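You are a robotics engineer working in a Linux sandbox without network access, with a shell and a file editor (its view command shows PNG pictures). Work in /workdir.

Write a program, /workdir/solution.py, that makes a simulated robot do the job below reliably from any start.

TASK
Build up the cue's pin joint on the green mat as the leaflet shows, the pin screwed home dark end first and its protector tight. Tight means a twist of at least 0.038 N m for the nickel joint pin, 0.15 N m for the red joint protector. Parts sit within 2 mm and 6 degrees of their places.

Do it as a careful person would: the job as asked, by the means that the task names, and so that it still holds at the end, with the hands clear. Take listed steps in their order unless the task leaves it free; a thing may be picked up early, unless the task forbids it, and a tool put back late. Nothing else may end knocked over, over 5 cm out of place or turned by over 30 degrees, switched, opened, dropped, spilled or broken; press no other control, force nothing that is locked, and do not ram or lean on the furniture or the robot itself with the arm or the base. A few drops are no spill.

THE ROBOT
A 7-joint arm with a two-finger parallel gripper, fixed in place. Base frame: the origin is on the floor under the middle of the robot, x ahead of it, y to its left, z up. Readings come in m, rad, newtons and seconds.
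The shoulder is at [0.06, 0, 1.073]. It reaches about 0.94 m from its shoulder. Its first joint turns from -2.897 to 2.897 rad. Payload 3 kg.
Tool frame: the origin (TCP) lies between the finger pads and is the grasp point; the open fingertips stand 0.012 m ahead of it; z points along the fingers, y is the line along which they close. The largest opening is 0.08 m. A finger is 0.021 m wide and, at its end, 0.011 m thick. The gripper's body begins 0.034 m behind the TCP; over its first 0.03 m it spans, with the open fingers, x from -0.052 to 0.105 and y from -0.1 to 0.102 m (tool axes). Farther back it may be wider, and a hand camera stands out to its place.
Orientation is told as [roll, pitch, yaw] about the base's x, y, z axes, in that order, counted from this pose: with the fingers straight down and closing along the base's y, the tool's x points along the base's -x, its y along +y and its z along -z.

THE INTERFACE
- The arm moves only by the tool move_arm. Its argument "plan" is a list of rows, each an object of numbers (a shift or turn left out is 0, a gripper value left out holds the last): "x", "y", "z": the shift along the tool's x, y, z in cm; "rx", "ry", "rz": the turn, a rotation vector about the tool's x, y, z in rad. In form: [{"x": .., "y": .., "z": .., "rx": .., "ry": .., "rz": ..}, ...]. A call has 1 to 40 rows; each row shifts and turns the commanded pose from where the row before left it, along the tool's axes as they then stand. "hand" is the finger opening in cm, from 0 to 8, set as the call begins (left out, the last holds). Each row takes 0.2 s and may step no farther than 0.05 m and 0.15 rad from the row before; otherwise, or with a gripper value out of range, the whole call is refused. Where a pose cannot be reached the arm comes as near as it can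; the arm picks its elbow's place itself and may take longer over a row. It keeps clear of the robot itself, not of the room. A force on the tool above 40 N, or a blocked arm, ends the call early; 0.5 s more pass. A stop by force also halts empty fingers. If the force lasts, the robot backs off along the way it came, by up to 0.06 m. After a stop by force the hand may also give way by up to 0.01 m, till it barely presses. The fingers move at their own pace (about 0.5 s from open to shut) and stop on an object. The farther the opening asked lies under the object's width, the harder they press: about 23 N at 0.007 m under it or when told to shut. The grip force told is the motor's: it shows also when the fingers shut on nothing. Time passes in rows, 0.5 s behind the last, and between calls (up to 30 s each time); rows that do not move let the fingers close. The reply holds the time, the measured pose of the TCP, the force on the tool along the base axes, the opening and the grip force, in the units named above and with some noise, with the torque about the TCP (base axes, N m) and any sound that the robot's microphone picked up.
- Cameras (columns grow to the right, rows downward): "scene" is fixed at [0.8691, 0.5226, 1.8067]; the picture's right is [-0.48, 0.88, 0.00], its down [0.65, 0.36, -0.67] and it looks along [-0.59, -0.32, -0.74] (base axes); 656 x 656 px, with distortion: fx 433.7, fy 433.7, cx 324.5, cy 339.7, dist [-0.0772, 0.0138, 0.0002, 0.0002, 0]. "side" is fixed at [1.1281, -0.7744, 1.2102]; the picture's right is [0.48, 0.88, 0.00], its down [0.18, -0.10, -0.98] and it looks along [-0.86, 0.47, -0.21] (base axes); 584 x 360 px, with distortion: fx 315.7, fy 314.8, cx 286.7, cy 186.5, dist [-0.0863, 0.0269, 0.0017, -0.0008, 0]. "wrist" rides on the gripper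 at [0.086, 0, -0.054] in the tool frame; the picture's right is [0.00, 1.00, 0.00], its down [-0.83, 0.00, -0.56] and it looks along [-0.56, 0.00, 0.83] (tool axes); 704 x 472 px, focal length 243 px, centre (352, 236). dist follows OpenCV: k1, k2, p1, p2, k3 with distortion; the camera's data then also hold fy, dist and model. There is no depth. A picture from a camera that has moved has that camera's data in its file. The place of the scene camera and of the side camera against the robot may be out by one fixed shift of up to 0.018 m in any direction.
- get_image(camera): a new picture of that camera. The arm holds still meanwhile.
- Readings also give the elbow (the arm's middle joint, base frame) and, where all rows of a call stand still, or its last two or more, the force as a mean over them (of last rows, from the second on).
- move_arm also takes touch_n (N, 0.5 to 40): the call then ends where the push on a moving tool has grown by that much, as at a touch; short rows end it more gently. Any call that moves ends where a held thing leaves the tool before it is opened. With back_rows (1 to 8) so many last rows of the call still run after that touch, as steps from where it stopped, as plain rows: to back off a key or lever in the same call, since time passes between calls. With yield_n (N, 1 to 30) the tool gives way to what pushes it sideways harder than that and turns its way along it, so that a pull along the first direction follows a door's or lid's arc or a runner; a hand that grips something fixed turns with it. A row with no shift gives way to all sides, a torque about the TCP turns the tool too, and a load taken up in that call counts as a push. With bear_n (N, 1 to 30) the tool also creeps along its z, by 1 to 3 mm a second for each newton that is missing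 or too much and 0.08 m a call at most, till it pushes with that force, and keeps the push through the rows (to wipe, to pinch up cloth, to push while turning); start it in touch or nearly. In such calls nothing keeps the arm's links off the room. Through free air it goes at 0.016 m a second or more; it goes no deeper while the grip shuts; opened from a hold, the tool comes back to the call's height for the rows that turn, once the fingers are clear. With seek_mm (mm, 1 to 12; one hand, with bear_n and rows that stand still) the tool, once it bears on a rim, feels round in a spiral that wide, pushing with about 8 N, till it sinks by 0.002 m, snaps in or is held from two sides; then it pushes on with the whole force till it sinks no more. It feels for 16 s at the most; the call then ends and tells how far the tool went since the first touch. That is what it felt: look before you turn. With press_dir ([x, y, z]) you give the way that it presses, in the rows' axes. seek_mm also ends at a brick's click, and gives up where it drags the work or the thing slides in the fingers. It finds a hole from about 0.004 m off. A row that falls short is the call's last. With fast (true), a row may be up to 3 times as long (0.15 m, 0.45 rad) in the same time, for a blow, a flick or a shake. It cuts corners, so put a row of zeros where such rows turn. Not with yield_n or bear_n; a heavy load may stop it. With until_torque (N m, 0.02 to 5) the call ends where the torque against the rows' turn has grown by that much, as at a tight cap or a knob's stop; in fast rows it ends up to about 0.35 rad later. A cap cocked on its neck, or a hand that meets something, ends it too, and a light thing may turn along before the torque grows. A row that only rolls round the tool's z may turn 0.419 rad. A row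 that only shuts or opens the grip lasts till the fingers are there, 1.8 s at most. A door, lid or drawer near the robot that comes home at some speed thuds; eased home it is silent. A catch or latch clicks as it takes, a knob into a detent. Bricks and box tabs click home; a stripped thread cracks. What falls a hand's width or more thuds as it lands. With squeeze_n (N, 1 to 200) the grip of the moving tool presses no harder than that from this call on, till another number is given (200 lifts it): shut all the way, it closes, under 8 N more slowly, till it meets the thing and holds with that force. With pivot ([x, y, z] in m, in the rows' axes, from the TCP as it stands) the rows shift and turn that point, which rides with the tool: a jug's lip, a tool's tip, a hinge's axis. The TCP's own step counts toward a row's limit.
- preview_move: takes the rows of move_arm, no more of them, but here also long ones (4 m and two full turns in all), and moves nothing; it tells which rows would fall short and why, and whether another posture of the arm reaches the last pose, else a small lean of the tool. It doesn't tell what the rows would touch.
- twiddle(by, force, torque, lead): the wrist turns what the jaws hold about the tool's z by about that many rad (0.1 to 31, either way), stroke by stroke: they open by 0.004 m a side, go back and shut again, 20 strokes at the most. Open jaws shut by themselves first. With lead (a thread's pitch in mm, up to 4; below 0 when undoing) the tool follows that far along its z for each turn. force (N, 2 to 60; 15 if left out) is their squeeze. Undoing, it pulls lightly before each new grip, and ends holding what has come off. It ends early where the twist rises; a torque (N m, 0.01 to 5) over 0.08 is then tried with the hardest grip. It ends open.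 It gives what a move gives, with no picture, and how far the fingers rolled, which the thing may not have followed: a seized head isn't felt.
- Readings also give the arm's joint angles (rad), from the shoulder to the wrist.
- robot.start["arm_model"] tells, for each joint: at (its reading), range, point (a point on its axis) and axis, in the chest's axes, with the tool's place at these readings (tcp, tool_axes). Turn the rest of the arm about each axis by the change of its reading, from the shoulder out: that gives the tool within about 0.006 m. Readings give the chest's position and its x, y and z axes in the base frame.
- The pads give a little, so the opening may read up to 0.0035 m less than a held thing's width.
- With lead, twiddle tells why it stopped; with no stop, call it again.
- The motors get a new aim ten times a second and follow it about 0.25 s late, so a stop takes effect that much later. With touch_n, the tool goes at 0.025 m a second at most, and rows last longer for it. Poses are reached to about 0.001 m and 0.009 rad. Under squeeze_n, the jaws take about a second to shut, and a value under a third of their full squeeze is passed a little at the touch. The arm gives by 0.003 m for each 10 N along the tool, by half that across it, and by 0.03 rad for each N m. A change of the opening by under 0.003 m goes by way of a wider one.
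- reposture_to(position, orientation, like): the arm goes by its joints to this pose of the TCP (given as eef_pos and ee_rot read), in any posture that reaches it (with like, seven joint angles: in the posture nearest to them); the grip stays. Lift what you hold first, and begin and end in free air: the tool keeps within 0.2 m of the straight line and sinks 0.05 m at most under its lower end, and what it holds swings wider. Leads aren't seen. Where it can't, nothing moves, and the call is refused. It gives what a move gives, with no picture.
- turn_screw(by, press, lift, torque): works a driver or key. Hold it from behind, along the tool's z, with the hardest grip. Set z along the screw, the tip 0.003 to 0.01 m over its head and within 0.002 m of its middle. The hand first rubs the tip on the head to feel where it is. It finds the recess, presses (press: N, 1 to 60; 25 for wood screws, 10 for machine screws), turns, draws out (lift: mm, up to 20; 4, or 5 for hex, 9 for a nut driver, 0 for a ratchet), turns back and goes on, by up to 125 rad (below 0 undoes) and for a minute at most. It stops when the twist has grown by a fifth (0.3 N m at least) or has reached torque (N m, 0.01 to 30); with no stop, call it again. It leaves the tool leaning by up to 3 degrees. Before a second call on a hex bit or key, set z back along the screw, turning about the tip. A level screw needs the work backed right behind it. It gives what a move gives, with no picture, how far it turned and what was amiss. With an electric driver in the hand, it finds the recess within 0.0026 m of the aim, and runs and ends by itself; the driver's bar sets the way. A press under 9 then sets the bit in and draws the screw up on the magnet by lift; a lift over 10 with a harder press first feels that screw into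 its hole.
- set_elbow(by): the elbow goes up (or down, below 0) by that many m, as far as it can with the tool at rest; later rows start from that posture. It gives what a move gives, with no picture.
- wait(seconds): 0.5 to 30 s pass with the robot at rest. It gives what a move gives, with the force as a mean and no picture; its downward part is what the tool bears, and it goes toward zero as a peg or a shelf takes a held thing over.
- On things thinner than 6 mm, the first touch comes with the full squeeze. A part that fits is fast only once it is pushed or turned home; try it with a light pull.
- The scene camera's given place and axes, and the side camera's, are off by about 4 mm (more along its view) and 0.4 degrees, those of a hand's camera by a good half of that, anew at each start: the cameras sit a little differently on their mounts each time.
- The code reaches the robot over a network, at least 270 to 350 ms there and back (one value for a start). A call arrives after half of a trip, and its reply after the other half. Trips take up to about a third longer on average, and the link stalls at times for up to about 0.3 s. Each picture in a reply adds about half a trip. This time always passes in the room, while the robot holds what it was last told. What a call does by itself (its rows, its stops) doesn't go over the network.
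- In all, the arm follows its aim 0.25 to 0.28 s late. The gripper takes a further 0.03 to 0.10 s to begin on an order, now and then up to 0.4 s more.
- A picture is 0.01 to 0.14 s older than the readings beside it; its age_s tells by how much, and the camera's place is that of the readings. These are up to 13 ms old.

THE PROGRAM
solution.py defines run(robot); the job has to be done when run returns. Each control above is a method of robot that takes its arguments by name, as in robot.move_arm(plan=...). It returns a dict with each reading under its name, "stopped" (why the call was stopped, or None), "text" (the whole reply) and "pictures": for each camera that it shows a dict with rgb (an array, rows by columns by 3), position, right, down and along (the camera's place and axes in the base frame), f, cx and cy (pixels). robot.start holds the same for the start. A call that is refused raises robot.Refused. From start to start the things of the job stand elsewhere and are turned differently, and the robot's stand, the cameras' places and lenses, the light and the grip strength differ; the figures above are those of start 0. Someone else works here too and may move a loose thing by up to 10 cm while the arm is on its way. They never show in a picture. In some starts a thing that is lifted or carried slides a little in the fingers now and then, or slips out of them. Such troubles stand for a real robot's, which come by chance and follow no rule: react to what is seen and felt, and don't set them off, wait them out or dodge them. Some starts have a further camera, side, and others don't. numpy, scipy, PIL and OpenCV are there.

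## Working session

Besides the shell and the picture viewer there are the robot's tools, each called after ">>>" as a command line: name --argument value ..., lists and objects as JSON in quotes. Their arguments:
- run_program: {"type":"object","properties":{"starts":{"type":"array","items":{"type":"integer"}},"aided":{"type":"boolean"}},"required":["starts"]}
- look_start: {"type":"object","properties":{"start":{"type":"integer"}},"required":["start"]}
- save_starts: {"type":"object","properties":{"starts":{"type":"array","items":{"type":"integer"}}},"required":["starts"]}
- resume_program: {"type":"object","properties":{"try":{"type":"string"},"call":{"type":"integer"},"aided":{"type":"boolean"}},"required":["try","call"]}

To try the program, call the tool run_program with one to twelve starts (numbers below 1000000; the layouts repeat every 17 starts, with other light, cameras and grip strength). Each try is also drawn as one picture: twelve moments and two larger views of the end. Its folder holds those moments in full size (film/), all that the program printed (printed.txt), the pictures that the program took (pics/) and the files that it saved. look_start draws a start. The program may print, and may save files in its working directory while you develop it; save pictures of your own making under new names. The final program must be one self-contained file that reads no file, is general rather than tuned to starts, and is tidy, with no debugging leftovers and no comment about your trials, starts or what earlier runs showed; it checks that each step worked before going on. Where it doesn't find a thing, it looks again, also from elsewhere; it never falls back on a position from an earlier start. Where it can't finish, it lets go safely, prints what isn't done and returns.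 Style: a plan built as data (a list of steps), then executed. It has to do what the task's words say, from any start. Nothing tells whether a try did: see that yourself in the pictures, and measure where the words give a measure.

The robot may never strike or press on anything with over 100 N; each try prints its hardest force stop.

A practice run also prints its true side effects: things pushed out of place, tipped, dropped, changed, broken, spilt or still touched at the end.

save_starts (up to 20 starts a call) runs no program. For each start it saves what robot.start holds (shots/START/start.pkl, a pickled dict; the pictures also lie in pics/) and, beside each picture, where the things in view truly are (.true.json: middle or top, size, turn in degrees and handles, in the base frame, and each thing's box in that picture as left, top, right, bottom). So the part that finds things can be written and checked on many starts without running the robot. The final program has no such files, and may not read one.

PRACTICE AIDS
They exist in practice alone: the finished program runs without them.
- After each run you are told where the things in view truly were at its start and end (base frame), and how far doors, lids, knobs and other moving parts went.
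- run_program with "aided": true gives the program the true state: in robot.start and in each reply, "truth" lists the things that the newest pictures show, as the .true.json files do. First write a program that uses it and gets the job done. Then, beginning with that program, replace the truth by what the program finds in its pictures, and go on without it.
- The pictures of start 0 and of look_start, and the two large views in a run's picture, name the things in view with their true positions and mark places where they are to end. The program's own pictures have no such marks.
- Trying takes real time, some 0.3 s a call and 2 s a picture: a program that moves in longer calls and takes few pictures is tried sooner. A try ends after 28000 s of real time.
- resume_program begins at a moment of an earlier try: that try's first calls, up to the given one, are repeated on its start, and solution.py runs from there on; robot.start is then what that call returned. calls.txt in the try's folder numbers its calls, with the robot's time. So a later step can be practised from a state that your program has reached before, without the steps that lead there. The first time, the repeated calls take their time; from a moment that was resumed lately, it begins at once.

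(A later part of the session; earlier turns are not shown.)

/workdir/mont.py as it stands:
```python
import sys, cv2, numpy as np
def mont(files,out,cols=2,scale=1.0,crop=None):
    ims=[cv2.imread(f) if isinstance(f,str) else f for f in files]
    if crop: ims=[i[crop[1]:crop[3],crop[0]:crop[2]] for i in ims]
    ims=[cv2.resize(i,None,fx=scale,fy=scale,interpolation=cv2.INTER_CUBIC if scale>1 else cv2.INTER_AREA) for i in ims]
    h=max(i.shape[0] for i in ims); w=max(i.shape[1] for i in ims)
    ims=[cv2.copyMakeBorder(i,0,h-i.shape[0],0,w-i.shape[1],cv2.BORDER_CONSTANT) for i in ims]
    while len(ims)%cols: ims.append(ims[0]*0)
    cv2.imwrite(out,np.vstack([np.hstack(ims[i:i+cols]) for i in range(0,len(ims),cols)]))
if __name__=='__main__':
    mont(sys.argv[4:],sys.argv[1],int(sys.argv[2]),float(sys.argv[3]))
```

```bash
cd /workdir && cat src/f_arm.py src/g_grasp.py
```

```text
# --------------------------------------------------------------------------
# The arm, its hand and its camera
# --------------------------------------------------------------------------

SHOULDER = np.array([0.06, 0.0, 1.073])
TIP = 12 * MM
FULL_OPENING = 80 * MM
YAW_MIDDLE, YAW_PLAY = 0.78, 2.85


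def hand_boxes(opening, closed):
    """Boxes (low and high corner) that hold the hand as it closes from one opening to another.

    The first two are the fingertips.
    """
    inner, outer = closed / 2 / MM, opening / 2 / MM
    fingers = [((-10.5, inner, -8), (10.5, outer + 14, 12)), ((-10.5, inner, -20), (10.5, outer + 20, -8)),
               ((-10.5, inner, -34), (10.5, outer + 27, -20))]
    boxes = [np.sort(np.multiply(box, [1, side, 1]), 0) for box in fingers for side in (1, -1)]
    boxes += [((-33, -104, -100), (33, 104, -34)), ((-52, -17, -81), (0, 17, -45)),
              ((26, -14, -98), (80, 14, -62)), ((72, -14, -84), (107, 14, -49)), ((-55, -90, -250), (55, 55, -100))]
    return np.array(boxes, float) * MM


def box_corners(boxes):
    picks = np.array(list(np.ndindex(2, 2, 2)))
    return boxes[:, picks, np.arange(3)]


def pad_edges(opening):
    """Edges of the finger pads that the hand camera sees, in the tool frame."""
    half = opening / 2 / MM
    segments = np.array([[(8.7, 2, 9.1), (8.7, 11, 9.1)], [(-8.7, 2, -5.65), (-8.7, 8, -5.65)],
                         [(8.7, 9.27, -5), (8.7, 9.27, 8.5)], [(8.7, 14.14, -4), (8.7, 14.14, 8)],
                         [(8, 8.28, -5.65), (-8, 8.28, -5.65)]]) + (0, half, 0)
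    return straight_edges(np.concatenate([segments, segments * [1, -1, 1]]) * MM, 1.5 * MM)


def bearing_of(point):
    return float(np.arctan2(point[1] - SHOULDER[1], point[0] - SHOULDER[0]))


def wrist_yaw(pose):
    """A pose's yaw, counted so that a change between two of them stays in the wrist's range."""
    middle = bearing_of(pose.origin) + YAW_MIDDLE
    return middle + wrap(pose.yaw - middle)


def within_reach(pose):
    """Whether the arm's length and the wrist's range allow a pose."""
    ray = pose.to_world([0, 0, -0.21]) - SHOULDER
    along = ray @ pose.axes[:, 2]
    stretch = np.hypot(np.sqrt(ray @ ray - along ** 2) - 0.088, along)
    return stretch < 0.710 and abs(wrist_yaw(pose) - bearing_of(pose.origin) - YAW_MIDDLE) < YAW_PLAY


def poses_between(start, goal, step, angle=0.14):
    """Poses on the straight way from start (left out) to goal, at most a step and an angle apart."""
    yaws = wrist_yaw(start), wrist_yaw(goal)
    leans = [turn(-yaw * UP) @ pose.axes for yaw, pose in zip(yaws, (start, goal))]
    tipping, shift = rotation_between(*leans), goal.origin - start.origin
    swing = np.linalg.norm(tipping) + abs(yaws[1] - yaws[0])
    count = int(np.ceil(max(np.linalg.norm(shift) / step, swing / angle, 1)))
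    return [Frame(start.origin + share * shift,
                  turn(np.interp(share, (0, 1), yaws) * UP) @ leans[0] @ turn(share * tipping))
            for share in np.arange(1, count + 1) / count]


class Arm:
    """Moves the hand to poses in the base frame and takes calibrated pictures."""

    def __init__(self, robot):
        self.robot, self.reading = robot, robot.start
        self.aim = self.pose
        self.given_mounts, self.mount, self.roll = [], None, None

    @property
    def pose(self):
        axes = Rotation.from_euler("xyz", self.reading["ee_rot"]).as_matrix() @ FINGERS_DOWN
        return Frame(np.array(self.reading["eef_pos"], float), axes)

    @property
    def opening(self):
        return self.reading["grip_width"]

    def call(self, control, **arguments):
        """Use a control after which the arm's aim is where it stands; tells why it stopped, if it did."""
        self.reading = getattr(self.robot, control)(**arguments)
        self.aim = self.pose
        return self.reading["stopped"]

    def rows(self, goals, step, angle=0.14):
        """The rows that lead through goals, with a rest at each."""
        poses = [self.aim]
        for goal in goals:
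            poses += poses_between(poses[-1], goal, step, angle) + [goal]
        changes = [np.append(100 * a.to_local(b.origin), rotation_between(a.axes, b.axes))
                   for a, b in zip(poses, poses[1:])]
        return [dict(zip(("x", "y", "z", "rx", "ry", "rz"), change.tolist())) for change in changes]

    def can_reach(self, *goals):
        reply = self.robot.preview_move(plan=self.rows(goals, 0.3, 0.45))
        return "would fall short" not in reply

    def go(self, *goals, step=0.04, **options):
        """Move through poses in free air."""
        rows = self.rows(goals, step)
        for first in range(0, len(rows), 40):
            stopped = self.call("move_arm", plan=rows[first:first + 40], **options)
            if stopped:
                raise Trouble(f"a move was stopped ({stopped})")
        self.arrive(goals[-1])

    def arrive(self, goal):
        """Take a goal as the aim, drawn toward the readings so that their noise averages out."""
        miss, twist = self.pose.origin - goal.origin, rotation_between(goal.axes, self.pose.axes)
        if np.linalg.norm(miss) > 8 * MM or np.linalg.norm(twist) > 0.05:
            raise Trouble("the hand did not get to its goal")
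        self.aim = Frame(goal.origin + miss * [0.3, 0.3, 0.2], goal.axes @ turn(0.3 * twist))

    def feel_toward(self, goal, force, step):
        """Move straight toward a pose until a touch; tells whether there was one."""
        start, way = self.aim, unit(goal.origin - self.aim.origin)
        rows = self.rows([goal], max(step, np.linalg.norm(goal.origin - start.origin) / 38))
        if not self.call("move_arm", plan=rows, touch_n=force):
            self.arrive(goal)
            return False
        self.aim = start.shifted(way * (way @ (self.pose.origin - start.origin)))
        return True

    def press(self, force, rows, **options):
        """Bear down on the spot with a force."""
        down = (-UP @ self.aim.axes).tolist()
        return self.call("move_arm", plan=[{}] * rows, bear_n=force, press_dir=down, **options)

    def set_fingers(self, opening):
        aim = self.aim
        if not self.call("move_arm", plan=[{}] * 3, hand=100 * opening):
            self.aim = aim

    def shoot(self):
        """A picture of the hand camera, as given."""
        picture = self.robot.get_image(camera="wrist")["pictures"]["wrist"]
        self.given_mounts.append(self.pose.inverse().compose(camera_of(picture)))
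        return picture

    def given_mount(self):
        return Frame(np.mean([mount.origin for mount in self.given_mounts], 0),
                     Rotation.from_matrix([mount.axes for mount in self.given_mounts]).mean().as_matrix())

    def calibrate(self, pictures):
        """Find the camera's true place on the hand from the open fingers in its pictures."""
        given = self.given_mount()
        views = [View(picture, given) for picture in pictures]
        points, steps = pad_edges(self.opening)

        def edges_at(changes, _):
            rolls = turn(changes[:, 3:] * given.axes[:, 2])
            return (points - given.origin - changes[:, None, :3]) @ rolls + given.origin, steps @ rolls

        change, _ = fit_edges(views, edges_at, np.zeros(4), np.array([2.5, 2.5, 2.5, 4]) * MM)
        self.roll = turn([0, 0, change[3]])
        self.mount = Frame(given.origin + change[:3], given.axes @ self.roll)

    def look(self):
        """A view from the hand camera with the hand masked, and the hand's pose in it."""
        picture = self.shoot()
        given = camera_of(picture)
        told = given.compose(self.given_mount().inverse())
        hand = Frame((told.origin + self.pose.origin) / 2, given.axes @ self.roll @ self.mount.axes.T)
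        view = View(picture, hand.compose(self.mount))
        for corners in box_corners(hand_boxes(self.opening, self.opening)[:7]):
            view.hide(hand.to_world(corners))
        return view, hand
# --------------------------------------------------------------------------
# Choosing hand poses
# --------------------------------------------------------------------------

AMPLE_ROOM = 5 * MM


@dataclass
class Grasp:
    """A hand pose about a part. Where low is set, the fingertips all but touch what the part rests on."""
    pose: Frame
    opening: float
    low: bool = False
    cost: float = 0.0


class Room:
    """The space about a place on the bench that the hand may use."""

    def __init__(self, bench, things, place):
        self.station = bench.station
        pegs = [Thing(HOLDER if x == HOLDER_PLACE else PEG, np.array([x, 0, 0]), UP).out_of(bench.board)
                for x in PEG_PLACES]
        points = np.concatenate([bench.board.to_world(BOARD.top_points(4 * MM)),
                                 bench.station.to_world(CLAMP.top_points(4 * MM))]
                                + [thing.skin() for thing in pegs + things])
        self.points = points[np.linalg.norm((points - place)[:, :2], axis=1) < 0.2]
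        x, y, _ = self.station.to_local(place)
        self.half_width, self.leaflet_foot = max(0.22, abs(x) + 0.03), max(0.035, y + 0.025)

    def clearance(self, pose, opening, closed):
        """The least gap between the hand and what stands about, the fingertips' support left out."""
        boxes = hand_boxes(opening, closed)
        x, y, height = np.moveaxis(self.station.to_local(pose.to_world(box_corners(boxes))), -1, 0)
        aside = np.abs(x) - self.half_width
        gaps = [np.min(self.leaflet_foot + 0.7 * height - y), np.min(np.maximum(-aside, height - 0.03)),
                np.min(np.maximum(0.075 - aside, height - 0.17)), height[2:].min() - 2 * MM]
        if min(gaps) < 0:
            return min(gaps)
        local = pose.to_local(self.points)[:, None]
        apart = np.maximum(boxes[:, 0] - local, local - boxes[:, 1]).max(-1)
        support = (local[:, 0, 2] > TIP - 2 * MM) | (self.points[:, 2] < self.station.origin[2] + height.min() + 2 * MM)
        apart[support, :2] = AMPLE_ROOM
        return min(*gaps, apart.min(), AMPLE_ROOM)

    def best(self, grasps, closed, reachable):
        """The grasp with most room for its cost, of those that the arm reaches."""
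        rated = []
        for grasp in sorted(grasps, key=lambda grasp: grasp.cost):
            if sum(worth > AMPLE_ROOM - grasp.cost for worth, _ in rated) > 5:
                break
            if within_reach(grasp.pose):
                room = self.clearance(grasp.pose, grasp.opening, closed)
                rated += [(room - grasp.cost, grasp)] * bool(room > -1 * MM)
        for _, grasp in sorted(rated, key=lambda pair: -pair[0])[:40]:
            if reachable(grasp.pose):
                return grasp
        raise Trouble("the hand has no room there")


def awkwardness(pose):
    """A small cost for turning the wrist far from where the camera faces outward."""
    return 0.25 * MM * abs(wrap(pose.yaw - bearing_of(pose.origin) - 0.3))


def hand_directions(thing):
    """Hand axes that close across a thing and point toward its foot, each with its pitch and cost."""
    level = across(thing.axis)[0] if tilt_of(thing.axis) > 0.01 else np.array([0.0, 1.0, 0.0])
    axes, spins, pitches = [thing.axis], np.arange(24) * np.pi / 12, {0.0: 0.0}
    if thing.lying:
        axes += [-thing.axis] * (thing.shape not in SCREWED)
        spins, pitches = (0, np.pi), {0.8: 0.0, 0.95: 1.0, 1.1: 2.5, 1.25: 4.0, -1.15: 3.0}
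    elif not thing.shape.thin:
        pitches.update({0.35: 4.0, -0.35: 4.0})
    elif tilt_of(thing.axis) > 0.3:
        spins, pitches = (0, np.pi), {pitch: 5 * abs(pitch) for pitch in np.arange(-4, 5) * 0.1}
    for axis, spin, (pitch, cost) in product(axes, spins, pitches.items()):
        closing = turn(spin * axis) @ level
        hand = np.column_stack([np.cross(closing, -axis), closing, -axis]) @ turn([0, -pitch, 0])
        yield axis, hand, (cost + 10 * abs(closing[2])) * MM


def grasps_for(thing, bench):
    """Ways to hold a thing, each as deep as the bench and the board let the fingertips go."""
    shape = thing.shape
    for (axis, hand, cost), (play, tight) in product(hand_directions(thing), ((14 * MM, 0.0), (7 * MM, 1.2 * MM))):
        opening = 2 * shape.radius + play
        tips = np.array([(x, side * y, TIP) for x in np.linspace(-10.5, 10.5, 15) * MM for side in (-1, 1)
                         for y in (shape.radius, opening / 2 + 12 * MM)]) @ hand.T
        spot = thing.centre + axis * (10 * MM if shape is PIN else 0.0)
        for shift in np.arange(-4, 5) * 2 * MM:
            origin = spot - hand @ [0, 0, 2 * MM] - shift * unit(hand[:, 0] * [1, 1, 0])
            sunk = np.max(bench.floor(origin + tips) - (origin + tips)[:, 2]) + 0.5 * MM
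            pose = Frame(origin + UP * max(sunk, 0.0), hand)
            aside, _, ahead = pose.to_local(spot)
            if abs(aside) < 7.5 * MM and ahead < 11.2 * MM:
                shallow = 1.5 * max(0.0, ahead - 9.5 * MM) + 0.2 * max(0.0, ahead - 5 * MM)
                yield Grasp(pose, opening, sunk > 0, cost + tight + 0.5 * abs(aside) + shallow + awkwardness(pose))


def centred(held):
    """A thing in the tool frame as the fingers align it: midway between them, square to their travel."""
    return replace(held, centre=held.centre * [1, 0, 1], axis=unit(held.axis * [1, 0, 1]))


def upright_pose(held, yaw, foot):
    """The hand pose, turned to a yaw, in which a held thing stands upright with its foot at a point."""
    axes = hand_axes(yaw, np.arctan2(-held.axis[0], -held.axis[2]))
    return Frame(foot - axes @ held.foot, axes)
```

```bash
cd /workdir && cat src/h_job.py; cat hooks.py build.py exp1.py
```

```text
# --------------------------------------------------------------------------
# The job
# --------------------------------------------------------------------------

@dataclass(frozen=True)
class Fit:
    """Heights of a part's foot over the bench: where it meets the cue, where it comes to rest, where it belongs."""
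    meets: float
    rests: float
    home: float
    torque: float = 0.0


THREAD_PITCH, THREAD_TRAVEL = 2.54, 10.2 * MM
PIN_HOME = 44 * MM
FITS = {
    BLACK: Fit(CUE_HEIGHT, SHOULDER_HEIGHT, SHOULDER_HEIGHT),
    PURPLE: Fit(CUE_HEIGHT, SHOULDER_HEIGHT + 4 * MM, SHOULDER_HEIGHT + 4 * MM),
    BRASS: Fit(CUE_HEIGHT, SHOULDER_HEIGHT + 10 * MM, SHOULDER_HEIGHT + 10 * MM),
    COLLAR: Fit(CUE_HEIGHT, SHOULDER_HEIGHT + 14 * MM, SHOULDER_HEIGHT + 14 * MM),
    PIN: Fit(CUE_HEIGHT, PIN_HOME + THREAD_TRAVEL, PIN_HOME, 0.06),
    PROTECTOR: Fit(PIN_HOME + PIN.length, CUE_HEIGHT + 1 * MM + THREAD_TRAVEL, CUE_HEIGHT + 1 * MM, 0.2),
}

# Camera places (x, y, height) and yaws in the station's frame, counted from its y axis.
SURVEY = [((0.16, 0.0, 0.26), 2.1), ((0.13, -0.25, 0.25), 0.25), ((0.0, -0.17, 0.25), 0.0),
          ((-0.13, -0.25, 0.25), -0.25), ((-0.16, 0.0, 0.26), -2.0)]

# Offsets along and across the camera's view at which a part is offered to the cue.
OFFERS = np.array([(0, 0), (1.7, 0), (-1.7, 0), (0, 1.6), (0, -1.6), (3.3, 0), (-3.3, 0),
                   (1.8, 1.8), (-1.8, -1.8), (1.8, -1.8), (-1.8, 1.8)]) * MM


class Job:
    """The steps of the job, and what they know between them."""

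    def __init__(self, robot):
        self.arm = Arm(robot)
        self.start_pictures = robot.start["pictures"]
        self.station = self.bench = self.tone = self.cue = None
        self.candidates = {}
        self.fitted = []
        self.bumps = []
        self.grasp = self.held = None

    # ---- getting about

    def on_cue(self, height):
        return self.cue + height * UP

    def cruise_height(self, pose):
        """A height at which the hand, so turned, and what it holds pass over everything."""
        points = box_corners(hand_boxes(FULL_OPENING, 0.0)).reshape(-1, 3)
        if self.held:
            points = np.concatenate([points, self.held.skin()])
        tallest = max([0.09] + [FITS[shape].rests + shape.length for shape in self.fitted])
        lean = np.hypot(*pose.axes[:2, 2])
        return self.station.origin[2] + max(tallest + 0.02 - np.min(points @ pose.axes[2]), 0.135 + 0.09 * lean)

    def drawn_in(self, pose, far_edge):
        """A pose moved, if need be, over the mat and well into the arm's reach."""
        place = self.station.to_world(np.clip(self.station.to_local(pose.origin),
                                              (-0.15, -0.2, 0), (0.15, far_edge, 1)))
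        ray = (place - SHOULDER) * [1, 1, 0]
        return Frame(place - unit(ray) * max(0.0, np.linalg.norm(ray) - 0.76), pose.axes)

    def way_to(self, goal):
        """Poses that lead up and across to above a goal, turning only over the middle of the mat."""
        ends = self.arm.aim, goal
        height = max(map(self.cruise_height, ends))
        way = [pose.at_height(max(height, pose.origin[2])) for pose in ends]
        if np.linalg.norm(rotation_between(ends[0].axes, goal.axes)) > 0.3:
            leaning = min(-pose.axes[2, 2] for pose in ends) < 0.9
            way[1:1] = [self.drawn_in(pose, -0.11 if leaning else 0.0) for pose in way]
        return way

    def reachable(self, goal):
        return self.arm.can_reach(*self.way_to(goal), goal)

    def travel(self, goal):
        self.arm.go(*self.way_to(goal))
        self.approach(goal)

    def approach(self, goal):
        """Go straight to a pose, gently, with nothing to be touched on the way."""
        if np.linalg.norm(goal.origin - self.arm.aim.origin) > 2 * MM and self.arm.feel_toward(goal, 4, 5 * MM):
            self.note_bump()

    def note_bump(self):
        for side in (-1, 1):
            tip = self.arm.pose.to_world([0, side * (self.arm.opening / 2 + 6 * MM), TIP])
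            self.bumps.append(Thing(BUMP, tip, UP))
        raise Trouble("the hand met something on its way down")

    def rise(self):
        aim = self.arm.aim
        self.arm.go(aim.at_height(max(self.cruise_height(aim), aim.origin[2])), step=0.012)

    def room_about(self, place, shape, with_cue):
        things = self.bench.others(shape) + self.bumps
        if with_cue:
            things.append(Thing(CUE, self.on_cue(CUE.length / 2), UP))
            things += [self.as_fitted(fitted, FITS[fitted].home) for fitted in self.fitted]
        return Room(self.bench, things, place)

    def as_fitted(self, shape, foot_height):
        return Thing(shape, self.on_cue(foot_height + shape.length / 2), UP)

    # ---- looking

    def look(self):
        view, hand = self.arm.look()
        if self.tone is not None:
            view.balance(self.tone)
        return view, hand

    def look_from(self, camera, yaw):
        axes = hand_axes(yaw)
        pose = self.drawn_in(Frame(camera - axes @ self.arm.mount.origin, axes), 0.0)
        self.arm.go(*self.way_to(pose))
        return self.look()[0]

    def look_round(self, point, turns):
        """Close views of a point on the bench from several sides."""
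        above = np.append(point[:2], self.station.origin[2] + 0.19)
        yaws = bearing_of(point) + np.array(turns)
        return [self.look_from(above - 0.11 * heading(yaw), yaw) for yaw in yaws]

    def find_work_place(self):
        """Find the mat and the clamp from high up, first where the start's pictures show the mat."""
        start = self.arm.pose
        height = start.origin[2] - 0.3
        guesses = [rough_mat(View(picture), height) for picture in self.start_pictures.values()]
        targets = [guess[0] for guess in guesses if guess][:1]
        targets += [SHOULDER * [1, 1, 0] + 0.55 * heading(bearing_of(start.origin) + swing) + (height + 0.12) * UP
                    for swing in (0.0, 0.8, 1.6, 0.8, 0.0, -0.8, -1.6)]
        for _ in range(10):
            if not targets:
                break
            target = targets.pop(0)
            yaw = bearing_of(target)
            over = Frame(target - 0.09 * heading(yaw), hand_axes(yaw)).at_height(max(start.origin[2], target[2] + 0.33))
            pictures = []
            for side in (-0.07, 0.0, 0.07):
                self.arm.go(over.shifted(side * over.axes[:, 1]))
                pictures.append(self.arm.shoot())
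            views = [View(picture) for picture in pictures]
            rough = rough_mat(views[1], height)
            self.station = rough and find_station(views, *rough)
            if self.station:
                return self.arm.calibrate(pictures)
            if rough and np.linalg.norm(rough[0] - target) > 0.05:
                targets.insert(0, rough[0])
        raise Trouble("the green mat with the clamp is not to be seen")

    def survey(self):
        """Look over the mat from five sides and find the board and the loose parts."""
        self.arm.set_fingers(FULL_OPENING)
        self.tone = None
        views = [self.look_from(self.station.to_world(camera), self.station.yaw + np.pi / 2 + yaw)
                 for camera, yaw in SURVEY]
        if self.cue is None:
            self.station = refine_station(views, self.station, 2 * MM)
        self.tone = mat_tone(views, self.station)
        for view in views:
            view.balance(self.tone)
        board = find_board(views[1:] + views[:1], self.station)
        if board is None:
            raise Trouble("the parts board is not to be seen")
        self.bench = Bench(self.station, board)
        round_places = self.bench.round_places(views, 12)
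        self.candidates = {}
        for shape in (PROTECTOR, COLLAR, PURPLE, BRASS, BLACK, PIN):
            if shape not in self.fitted:
                self.candidates[shape] = self.bench.candidates(views, shape, round_places)
                self.bench.parts.update({shape: thing for thing in self.candidates[shape][:1]})
        if self.cue is None:
            self.cue = find_cue(views + self.look_round(self.station.origin, (-0.6, 0.4, 1.4)), self.station)

    def inspect(self, shape):
        """Look closely at what the survey took for a part, and return the part."""
        if shape not in self.candidates:
            self.survey()
        candidates = self.candidates.pop(shape)
        best = max(map(self.bench.rating, candidates), default=0.0)
        for thing in candidates:
            if self.bench.rating(thing) < max(best - 0.1, 0.3):
                break
            views = self.look_round(thing.centre, (-0.5, 1.1) if tilt_of(thing.axis) < 0.01 else (-1.5, 0.5, 2.5))
            thing = self.bench.settle(views, thing)
            if self.bench.rating(thing) > (FOUND_SCORE if shape is PIN else SURE_SCORE):
                turned = foot_darkness(views, thing) < 0 if thing.lying and shape in SCREWED else thing.axis[2] < 0
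                self.bench.parts[shape] = replace(thing, axis=-thing.axis if turned else thing.axis)
                return self.bench.parts[shape]
        raise Trouble(f"the {shape.name} is not to be seen")

    # ---- handling

    def holds(self, shape):
        return abs(self.arm.opening - (2 * shape.radius - 1.2 * MM)) < 2.5 * MM

    def pick(self, shape):
        thing = self.inspect(shape)
        room = self.room_about(thing.centre, shape, with_cue=True)
        grasp = room.best(grasps_for(thing, self.bench), 2 * shape.radius - 2 * MM, self.reachable)
        self.arm.set_fingers(grasp.opening)
        self.travel(grasp.pose.shifted(0.03 * UP))
        seen = refit([self.look()[0]], thing, [2 * MM, 2 * MM, 0, 0, 0])
        if seen.score < FOUND_SCORE - 0.05:
            raise Trouble(f"the {shape.name} is no longer where it was")
        pose = grasp.pose.shifted(seen.centre - thing.centre)
        self.arm.go(pose.at_height(self.arm.aim.origin[2]))
        self.approach(pose.shifted(4 * MM * grasp.low * UP))
        if grasp.low and self.arm.feel_toward(pose.shifted(-4 * MM * UP), 2, 1.5 * MM):
            self.arm.go(self.arm.aim.shifted(0.5 * MM * UP))
        self.arm.set_fingers(0.0)
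        if not self.holds(shape):
            self.arm.set_fingers(grasp.opening)
            raise Trouble(f"the fingers did not get the {shape.name}")
        self.grasp, self.held = replace(grasp, pose=self.arm.aim), centred(seen.within(pose))
        self.draw_from_under(seen)
        self.rise()
        del self.bench.parts[shape]

    def draw_from_under(self, thing):
        """Slide a held part clear of any other that rests on it."""
        for other in self.bench.others(thing.shape):
            offset = other.centre - thing.centre
            overlap = thing.shape.radius + other.shape.radius - np.hypot(*offset[:2])
            if overlap > 1 * MM and offset[2] > 2 * MM:
                self.arm.feel_toward(self.arm.aim.shifted(-unit(offset * [1, 1, 0]) * (overlap + 4 * MM)), 4, 1 * MM)

    def measure_held(self):
        """See how the held part sits in the fingers, its axis being upright."""
        shape = self.held.shape
        view, hand = self.look()
        thing = self.held.out_of(hand)
        if shape is PIN:
            end = Thing(DARK_END, thing.foot + thing.axis * DARK_END.length / 2, thing.axis)
            end = refit([view], end, [4 * MM, 4 * MM, 0, 0.03, 0.03], blurs=(2.0, 1.0, 0))
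            axis = unit(thing.centre + thing.axis * (thing.axis @ (hand.origin - thing.centre)) - end.centre)
            seen = Thing(PIN, end.centre + axis * (PIN.length - DARK_END.length) / 2, axis, end.score)
        else:
            seen = refit([view], thing, [1.5 * MM, 1.5 * MM, 0, 0.04, 0.04])
        if not self.holds(shape):
            raise Trouble(f"the {shape.name} has slipped out")
        if seen.score > FOUND_SCORE - 0.05:
            self.held = centred(seen.within(hand))

    def foot_height(self):
        return self.held.out_of(self.arm.pose).foot[2] - self.cue[2]

    def sink(self, force, rests, yield_n):
        """Let the held part go down under a light push for as long as it will."""
        while True:
            before = self.foot_height()
            self.arm.press(force, 10, yield_n=yield_n)
            if not self.holds(self.held.shape):
                raise Trouble(f"the {self.held.shape.name} has slipped out")
            if self.foot_height() > before - 1.5 * MM or self.foot_height() < rests + 1 * MM:
                return

    def offer(self, yaw, offset):
        """Offer the held part to the cue at an offset; tells whether it went on."""
        fit = FITS[self.held.shape]
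        aside = turn(yaw * UP) @ np.append(offset, 0.0)
        pose = upright_pose(self.held, yaw, self.on_cue(fit.meets) + aside)
        self.arm.go(pose.shifted(6 * MM * UP), step=0.008)
        if self.arm.feel_toward(pose.shifted(-7 * MM * UP), 1.5, 1.5 * MM):
            self.sink(2, fit.rests, 1)
        if self.foot_height() < fit.meets - 5 * MM:
            return True
        self.arm.go(self.arm.aim.shifted(8 * MM * UP), step=0.004)
        return False

    def put_on(self, shape):
        """Take a part and let it down on the cue as far as it goes without turning."""
        fit = FITS[shape]
        self.pick(shape)
        seat, opening = self.on_cue(fit.rests), 2 * shape.radius + 10 * MM
        poses = [upright_pose(self.held, yaw, seat) for yaw in self.station.yaw + np.arange(24) * np.pi / 12]
        room = self.room_about(seat, shape, with_cue=False)
        yaw = room.best([Grasp(pose, opening, cost=awkwardness(pose)) for pose in poses], 0.0, self.reachable).pose.yaw
        self.travel(upright_pose(self.held, yaw, self.on_cue(fit.meets + 0.03)))
        for number, offset in enumerate(OFFERS):
            if number in (0, 1, 5):
                self.measure_held()
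            if self.offer(yaw, offset):
                break
        else:
            raise Trouble(f"the {shape.name} does not go on")
        for force in (4, 8):
            if self.foot_height() > fit.rests + 2 * MM:
                self.sink(force, fit.rests, 1.5)
        if self.foot_height() > fit.rests + 6 * MM:
            raise Trouble(f"the {shape.name} sticks")
        self.arm.set_fingers(opening)
        self.grasp = self.held = None
        self.fitted.append(shape)
        self.rise()
        self.check_height(shape, fit.rests)

    def check_height(self, shape, height):
        views = self.look_round(self.cue, (-0.2, 0.9))
        seen = refit(views, self.as_fitted(shape, height), [0.5 * MM, 0.5 * MM, 3 * MM, 0, 0])
        return seen

    def take_hold(self, shape, foot_height):
        """Grip a part on the cue from above, letting it centre the hand."""
        spot = self.on_cue(foot_height + shape.length / 2 + (28 * MM if shape is PIN else 2 * MM))
        pose = Frame(spot, hand_axes(bearing_of(spot) + YAW_MIDDLE))
        self.arm.set_fingers(2 * shape.radius + 16 * MM)
        self.travel(pose)
        self.arm.call("move_arm", plan=[{}] * 10, hand=0, yield_n=1.5)
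        if not self.holds(shape):
            raise Trouble(f"the fingers did not get the {shape.name}")

    def screw_home(self, shape):
        fit = FITS[shape]
        self.take_hold(shape, fit.rests)
        for _ in range(3):
            if self.arm.call("twiddle", by=15, force=15, torque=fit.torque, lead=THREAD_PITCH):
                break
        self.rise()
        self.check_height(shape, fit.home)

    def tighten(self, shape):
        fit = FITS[shape]
        self.take_hold(shape, fit.home)
        stopped = self.arm.call("move_arm", plan=[{"rz": 0.02}] * 40, until_torque=fit.torque)
        self.arm.set_fingers(2 * shape.radius + 16 * MM)
        self.rise()
        if "torque" not in (stopped or ""):
            raise Trouble(f"the {shape.name} does not take the twist")

    def withdraw(self):
        clear = self.drawn_in(self.arm.aim, -0.12)
        self.arm.go(*self.way_to(clear.at_height(self.station.origin[2] + 0.25)))

    def let_go(self):
        """Put a held part back where it was taken and lift the empty hand."""
        self.candidates = {}
        if self.station is None:
            return
        if self.held and self.holds(self.held.shape):
            self.rise()
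            self.arm.go(*self.way_to(self.grasp.pose))
            self.arm.feel_toward(self.grasp.pose, 3, 4 * MM)
        if self.held or self.arm.opening < 0.03:
            self.arm.set_fingers(self.grasp.opening if self.held else self.arm.opening + 10 * MM)
        self.grasp = self.held = None
        self.rise()


PLAN = [
    ("find the green mat", Job.find_work_place),
    ("find the parts", Job.survey),
    ("put on the black joint ring", Job.put_on, BLACK),
    ("put on the purple stitch ring", Job.put_on, PURPLE),
    ("put on the brass joint ring", Job.put_on, BRASS),
    ("put on the cream collar", Job.put_on, COLLAR),
    ("put in the pin, dark end first", Job.put_on, PIN),
    ("screw the pin home", Job.screw_home, PIN),
    ("tighten the pin", Job.tighten, PIN),
    ("put on the protector", Job.put_on, PROTECTOR),
    ("screw the protector home", Job.screw_home, PROTECTOR),
    ("tighten the protector", Job.tighten, PROTECTOR),
    ("take the hand away", Job.withdraw),
]
ATTEMPTS = 5


def attempt(robot, label, action, *arguments):
    """Run an action; tells whether it worked."""
    try:
        action(*arguments)
    except (Trouble, robot.Refused) as trouble:
        print(f"{label}: {trouble}")
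        return False
    return True


def run(robot):
    job = Job(robot)
    for number, (label, action, *arguments) in enumerate(PLAN):
        for _ in range(ATTEMPTS):
            if attempt(robot, label, action, job, *arguments):
                break
            any(attempt(robot, "let go", job.let_go) for _ in range(3))
        else:
            print("Not done: " + "; ".join(step[0] for step in PLAN[number:]))
            return
    print("The pin joint is built.")


# ======================= DEV LOGGING (not part of the final program) =======================
import time as _time, os as _os, pickle as _pickle
_LOG=open('log.txt','w'); _T={}; _J={}
np.set_printoptions(precision=1,suppress=True,linewidth=250)
def log(*a): print(*a,file=_LOG,flush=True)
_print=print
def print(*a,**k):
    _print(*a,**k)
    if 'file' not in k: _print('!!',*a,file=_LOG,flush=True)
def _short(r):
    f=lambda v,k=1:' '.join('%.1f'%(x*k) for x in v)
    ex=[x[:150] for x in r['text'].split('\n') if not x.startswith(('joint','elbow','chest','stops so','time_s','eef_pos','ee_rot','ft_force','mean force','torque:','grip_width','grasp_force'))]
    ex=' | '.join(ex).replace('the force on the tool changed by as much as was asked','TOUCH').split('; the commanded')[0]
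    return 't%.0f p %s r %s F %s M %.2f w %.1f g %.0f %s'%(r['time_s'],f(r['eef_pos'],1000),' '.join('%.2f'%x for x in r['ee_rot']),f(r.get('mean force',r['ft_force'])),r['torque'][2],r['grip_width']*1000,r['grasp_force'],ex)
class _Robot:
    def __init__(s,r): s.r=r; s.start=r.start; s.Refused=r.Refused; s.n=0; s.k=0
    def __getattr__(s,name):
        def f(**kw):
            s.n+=1; r=getattr(s.r,name)(**kw)
            for t in r.get('truth',[]) if name=='get_image' else []: _T[t['name']]=t
            if name=='preview_move':
                if 'would fall short' in r: log('    #%d preview short'%s.n,str(r['would fall short'])[:150])
            elif name=='get_image': s.k+=1
            else: log('    #%d'%s.n,name.replace('move_arm','mv%d'%len(kw.get('plan',[]))),*['%s=%.3g'%(k,v) for k,v in kw.items() if k not in('plan','press_dir')],_short(r))
            return r
        return f
def _desc(t):
    s='%s %s tilt %.0f sc %.2f'%(t.shape.name.split()[0],t.centre*1000,np.degrees(tilt_of(t.axis)),t.score)
    if t.shape.name in _T: s+=' err %s ttilt %s'%((t.centre-_T[t.shape.name]['centre'])*1000,_T[t.shape.name].get('tilt'))
    return s
def _wrap(cls,name,after=None,before=None):
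    f=getattr(cls,name) if cls else globals()[name]
    def g(*a,**k):
        if before: before(*a,**k)
        r=f(*a,**k)
        if after: after(r,*a,**k)
        return r
    setattr(cls,name,g) if cls else globals().__setitem__(name,g)
def _sv(r,j):
    log('SURVEY pic',j.arm.robot.k,'station',j.station.origin*1000,'cue',j.cue*1000,'board',j.station.to_local(j.bench.board.origin)*1000,'mount',j.arm.mount.origin*1000)
    for sh,c in j.candidates.items(): log('  ',_desc(c[0]) if c else sh.name+' NONE',['%.2f'%j.bench.rating(x) for x in c])
def _look(r,a):
    _J['n']=_J.get('n',0)+1; v,h=r
    with open('views.pkl','ab') as f: _pickle.dump((a.robot.k,a.robot.n,v.camera.origin,v.camera.axes,h.origin,h.axes,a.opening,getattr(_J['job'],'tone',None)),f)
_wrap(Job,'survey',_sv); _wrap(Arm,'look',_look); _wrap(Job,'__init__',lambda r,j,_:_J.__setitem__('job',j))
_wrap(Bench,'settle',lambda r,b,views,t: len(views)<5 and log('  CLOSE pic',_J['job'].arm.robot.k,_desc(r),'rating %.2f'%b.rating(r)))
_wrap(None,'foot_darkness',lambda r,*a:log('  DARK %.2f'%r))
_wrap(None,'refit',lambda r,views,t,*a,**k: len(views)==1 and log('  ONE pic',_J['job'].arm.robot.k,_desc(r),'moved',(r.centre-t.centre)*1000))
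_wrap(Room,'best',lambda g,R,gs,closed,*a:log('  POSE',g.pose.origin*1000,'yaw %.2f lean %.0f w %.0f low %d cost %.1f room %.1f'%(wrist_yaw(g.pose)-bearing_of(g.pose.origin),np.degrees(np.arcsin(-g.pose.axes[2,0])),g.opening*1000,g.low,g.cost*1000,R.clearance(g.pose,g.opening,closed)*1000)))
_held=lambda r,j,*a:log('  HELD',j.held.centre*1000,'pitch %.1f'%np.degrees(np.arctan2(-j.held.axis[0],-j.held.axis[2])))
_wrap(Job,'measure_held',_held); _wrap(Job,'pick',_held)
_wrap(Job,'offer',lambda r,j,yaw,o:log('  OFFER',j.held.shape.name.split()[0],o*1000,r,'foot %.1f'%(j.foot_height()*1000),(j.held.out_of(j.arm.pose).foot-j.cue)[:2]*1000))
_wrap(Job,'sink',lambda r,j,f,rests,y:log('  SINK %s over rest %.1f'%(f,(j.foot_height()-rests)*1000)))
_wrap(Job,'check_height',lambda r,j,sh,h:r is not None and log('  CHECK pic',j.arm.robot.k,_desc(r),'off',(r.foot-j.on_cue(h))*1000))
def _truth(j):
    t=_T.get(j.held.shape.name)
    if t: log('  TRUE in hand',j.arm.pose.to_local(t['centre'])*1000,'tilt',t['tilt'],'centre',t['centre'])
_wrap(Job,'measure_held',lambda r,j,*a:_truth(j))
_wrap(None,'attempt',before=lambda rb,label,*a:log('STEP',label,'real %.0f cpu %.0f'%(_time.time()-_t0,_time.process_time())))
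_run=run; _t0=_time.time()
def run(robot):
    try: _run(_Robot(robot))
    except Exception:
        import traceback; log(traceback.format_exc()); raise
    log('END real %.0f cpu %.0f'%(_time.time()-_t0,_time.process_time()))
import glob,sys
t=''.join(open(f).read().rstrip('\n')+'\n\n\n' for f in sorted(glob.glob('/workdir/src/*.py'))).rstrip('\n')+'\n'
if 'final' not in sys.argv:
    t+=open('/workdir/hooks.py').read()
    for f in sys.argv[1:]: t+=open(f).read()
open('/workdir/solution.py','w').write(t); compile(t,'s','exec'); print(t.count('\n'),'lines')

_offer=Job.offer; _done=set()
def _exp(j,yaw,offset):
    sh=j.held.shape; fit=FITS[sh]
    if sh not in _done and sh in (BLACK,COLLAR,PIN,PROTECTOR):
        _done.add(sh)
        for o in [(4,0),(-4,0),(0,3),(3,0),(-3,0),(0,-2),(2,0),(-2,0),(1,0),(-1,0),(0,1)]:
            pose=upright_pose(j.held,yaw,j.on_cue(fit.meets)+turn(yaw*UP)@np.append(o,0)*MM)
            j.arm.go(pose.shifted(6*MM*UP),step=0.008)
            touched=j.arm.feel_toward(pose.shifted(-7*MM*UP),1.5,1.5*MM); h0=j.foot_height()-fit.meets
            j.look(); _truth(j); k=j.arm.robot.k
            if touched: j.arm.press(2,10,yield_n=1); j.arm.press(2,10,yield_n=1)
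            log('  EXP',sh.name.split()[0],o,'pic',k,'touch',touched,'h %.1f -> %.1f'%(h0*1000,(j.foot_height()-fit.meets)*1000),j.arm.aim.axes.T@((j.held.out_of(j.arm.pose).foot-j.cue)*[1,1,0])*1000)
            j.arm.go(j.arm.aim.shifted((fit.meets+6*MM-j.foot_height())*UP),step=0.004)
            if not j.holds(sh): raise Trouble('lost')
        j.arm.go(j.arm.aim.shifted(20*MM*UP),step=0.008); j.measure_held()
    return _offer(j,yaw,offset)
Job.offer=_exp
ATTEMPTS=2
```

```bash
cd /workdir && cat /tmp/c.py; echo ------; cat /tmp/h.py; echo ------; cat dev.py; echo -----; ls runs | tail -20
```

```text
exec(open('/workdir/dev.py').read())
import re
SHAFT=Shape('shaft',11.2*MM,0,SHOULDER_HEIGHT-CLAMP.height)
SH={'black':BLACK,'cream':COLLAR,'nickel':PIN,'red':PROTECTOR}
def locate(v,frame,top,use):
    things=[Thing(SHAFT,frame.origin+UP*(SHOULDER_HEIGHT+CLAMP.height)/2,UP),top]
    E=[[e[0] for e in tube_edges(t.shape,t.centre[None],t.axis[None],v.camera.origin)] for t in things]
    p,s=CLAMP.edges(3*MM); E.append([frame.to_world(p),s@frame.axes.T])
    edges=[np.concatenate([E[i][k] for i in use]) for k in (0,1)]
    return fit_edges([v],lambda sh,_:(edges[0]+sh[:,None],edges[1]),np.zeros(3),np.array([1.5,1.5,0.01 if 2 not in use else 1.0])*MM)
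for s in map(int,sys.argv[1:]):
    run='runs/022_start%d'%s; V=run_views(run); T=open(run+'/log.txt').read()
    cue=np.array(re.search(r'cue \[(.*?)\]',T).group(1).split(),float)*MM; frame=level_frame(cue,0)
    for l in T.split('\n'):
        if l.startswith('  HELD'): c=np.array(re.search(r'\[(.*?)\]',l).group(1).split(),float)*MM; a=np.radians(float(l.split()[-1]))
        if l.startswith('  TRUE'): tr=np.array(eval(l.split('centre')[1]))
        if 'EXP' not in l: continue
        sh=SH[l.split()[1]]; k=int(re.search(r'pic (\d+)',l).group(1)); v=V[k]; h0,h1=map(float,re.search(r'h (\S+) -> (\S+)',l).groups())
        held=Thing(sh,c,np.array([-np.sin(a),0,-np.cos(a)])).out_of(v.hand)
        v.hide(replace(held,shape=replace(sh,radius=sh.radius+2*MM)).skin())
        top=Thing(TENON,cue+UP*.067,UP) if sh is BLACK else Thing(PURPLE,cue+UP*.059,UP) if sh is COLLAR else Thing(COLLAR,cue+UP*.074,UP)
        out='%d %-6s %-8s %s'%(s,l.split()[1],l[l.index('('):l.index(')')+1],'IN ' if h1-h0<-1.5 or h0<-2.5 else '   ')
        for use in ((0,1),(0,1,2)):
            sft,sc=locate(v,frame,top,use); ray=held.foot-v.camera.origin; foot=v.camera.origin+ray*(cue[2]+sft[2]+FITS[sh].meets-v.camera.origin[2])/ray[2]
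            m=(foot-cue-sft)@turn(v.hand.yaw*UP)*1000; out+=' | miss %5.1f %5.1f dz %4.1f sft %s %.2f'%(m[0],m[1],(foot-held.foot)[2]*1000,np.round(sft*1000,1),sc)
        true=(tr-{11:[.24,.753,0],19:[.39,.653,0],27:[.39,.603,0]}[s])@turn(v.hand.yaw*UP)*1000
        print(out,'| true %.1f %.1f'%tuple(true[:2]),flush=True)
------
exec(open('/workdir/dev.py').read())
import re
SH={'black':BLACK,'cream':COLLAR,'nickel':PIN,'red':PROTECTOR}
D=[]
for s in (19,27,11):
    run='runs/022_start%d'%s; V=run_views(run); T=open(run+'/log.txt').read(); cur=None
    for l in T.split('\n'):
        if l.startswith('  ONE'): hover=int(l.split()[2])
        if l.startswith('  TRUE'): tr=np.array(eval(l.split('centre')[1]))
        if 'EXP' not in l: continue
        k=int(re.search(r'pic (\d+)',l).group(1)); r=V.d[k]; h=Frame(r[4],r[5])
        if cur!=l.split()[1]: cur=l.split()[1]; D.append((s,cur,hover,[]))
        D[-1][3].append(h.to_local(tr))
pickle.dump([(s,n,k,np.mean(p,0)) for s,n,k,p in D],open('/tmp/held.pkl','wb'))
ims=[]
for s,n,k,p in D:
    v=run_views('runs/022_start%d'%s)[k]; c=np.mean(p,0); sh=SH[n]
    t=Thing(sh,c,-UP)
    if sh is PIN: t=Thing(DARK_END,c+UP*(38-11.75)*MM,-UP)
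    t=t.out_of(v.hand)
    a=refit([v],t,[2*MM,2*MM,0,0,0]); b=refit([v],t,[2*MM,2*MM,0,.04,.04])
    print(s,n,'true',c*1000,'| upright',(a.within(v.hand).centre-t.within(v.hand).centre)*1000,'%.3f'%a.score,'| free',(b.within(v.hand).centre-t.within(v.hand).centre)*1000,b.within(v.hand).axis,'%.3f'%b.score)
    if s!=11: ims.append(overlay(v,[t],half=80,scale=3) if sh is PROTECTOR else overlay(v,[t],half=34,scale=7))
cv2.imwrite('v/m.png',np.vstack([np.hstack(ims[:4]),np.hstack(ims[4:])]))
------
import sys,glob,pickle,time; sys.path.insert(0,'/workdir')
for _f in sorted(glob.glob('/workdir/src/*.py')): exec(compile(open(_f).read(),_f,'exec'))
np.set_printoptions(precision=2,suppress=True,linewidth=200)
from geo import data
from mont import mont
NAMES={'black':'black joint ring','purple':'purple stitch ring','brass':'brass joint ring','cream':'cream joint collar','red':'red joint protector','nickel':'nickel joint pin'}
def rot_of(rpy): return Rotation.from_euler('xyz',rpy).as_matrix()@FINGERS_DOWN
def draw(view,pts,centre=None,half=40,scale=5,colour=(0,0,255),gamma=0.8):
    px=view.project(pts); c=np.round(px.mean(0) if centre is None else view.project(centre)).astype(int)
    im=cv2.getRectSubPix((255*(np.clip(view.rgb,0,255)/255)**gamma).astype(np.uint8)[...,::-1].copy(),(2*half+1,2*half+1),(float(c[0]),float(c[1])))
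    im=cv2.resize(im,None,fx=scale,fy=scale,interpolation=cv2.INTER_CUBIC)
    for p,ok in zip((px-c+half+0.5)*scale-0.5,view.sees(px)): cv2.circle(im,tuple(np.round(p*8).astype(int).tolist()),8,colour if ok else (255,0,255),-1,cv2.LINE_AA,3)
    return im
def views_of(s,dz=1.0,dx=0.0):
    d=data(s); o,ax,r=pickle.load(open('/workdir/mount.pkl','rb'))[s]; m=Frame(o,ax)
    true=Frame(o+r[:3]*MM+[dx*MM,0,dz*MM],turn(r[3]*MM*ax[:,2])@ax); V={}
    for k,p in d['pics'].items():
        v=View(p); a=v.camera.compose(m.inverse()); b=Frame(p['eef_pos'],rot_of(p['ee_rot']))
        t=Frame((a.origin+b.origin)/2,a.axes); v.camera=t.compose(true); v.tool=t; v.clear[296:,:300]=0; v.clear[296:,400:]=0; v.clear[440:]=0; V[k]=v
    Y=d['Y']-np.pi/2; c=np.array(d['truth']['blue chalk box']['centre']); c[2]=0.74
    d['stub']=level_frame(c+turn(Y*UP)@[0.25,0.125,0],Y)
    return d,V
class run_views:
    """pic no -> View of a dev run (lazy)"""
    def __init__(s,run):
        import os
        s.fs=[f for f in sorted(glob.glob(run+'/pics/*_wrist.png'),key=lambda f:int(os.path.basename(f).split('_')[0])) if not os.path.basename(f).startswith('000')]
        s.d={}; f=open(run+'/views.pkl','rb')
        while True:
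            try: r=pickle.load(f)
            except EOFError: break
            s.d[r[0]]=r
    def __getitem__(s,k):
        import json
        k,n,co,ca,ho,ha,w,tone=s.d[k]; fs=s.fs
        j=json.load(open(fs[k-1][:-3]+'json')); p=dict(rgb=cv2.imread(fs[k-1])[...,::-1],f=j['f'],cx=j['cx'],cy=j['cy'])
        v=View(p,Frame(co,ca)); h=Frame(ho,ha); v.file=fs[k-1]; v.raw=p['rgb']; v.hand=h; v.w=w
        for corners in box_corners(hand_boxes(w,w)[:7]): v.hide(h.to_world(corners))
        if tone is not None: v.balance(tone)
        return v
def overlay(v,things,centre=None,half=40,scale=5,gamma=0.6):
    pts=[]
    for t in things:
        p,s=tube_edges(t.shape,t.centre[None],t.axis[None],v.camera.origin); pts.append(p[np.linalg.norm(s,axis=-1)>0])
    return draw(v,np.concatenate(pts),centre,half,scale,gamma=gamma)
-----
010_start12
010_start13
010_start14
010_start15
010_start16
010_start9
011_start0
012_start10
013_start10
014_start10
015_start10
016_start10
017_start0
018_start0
019_start0
020_start0
021_start10
022_start11
022_start19
022_start27
```

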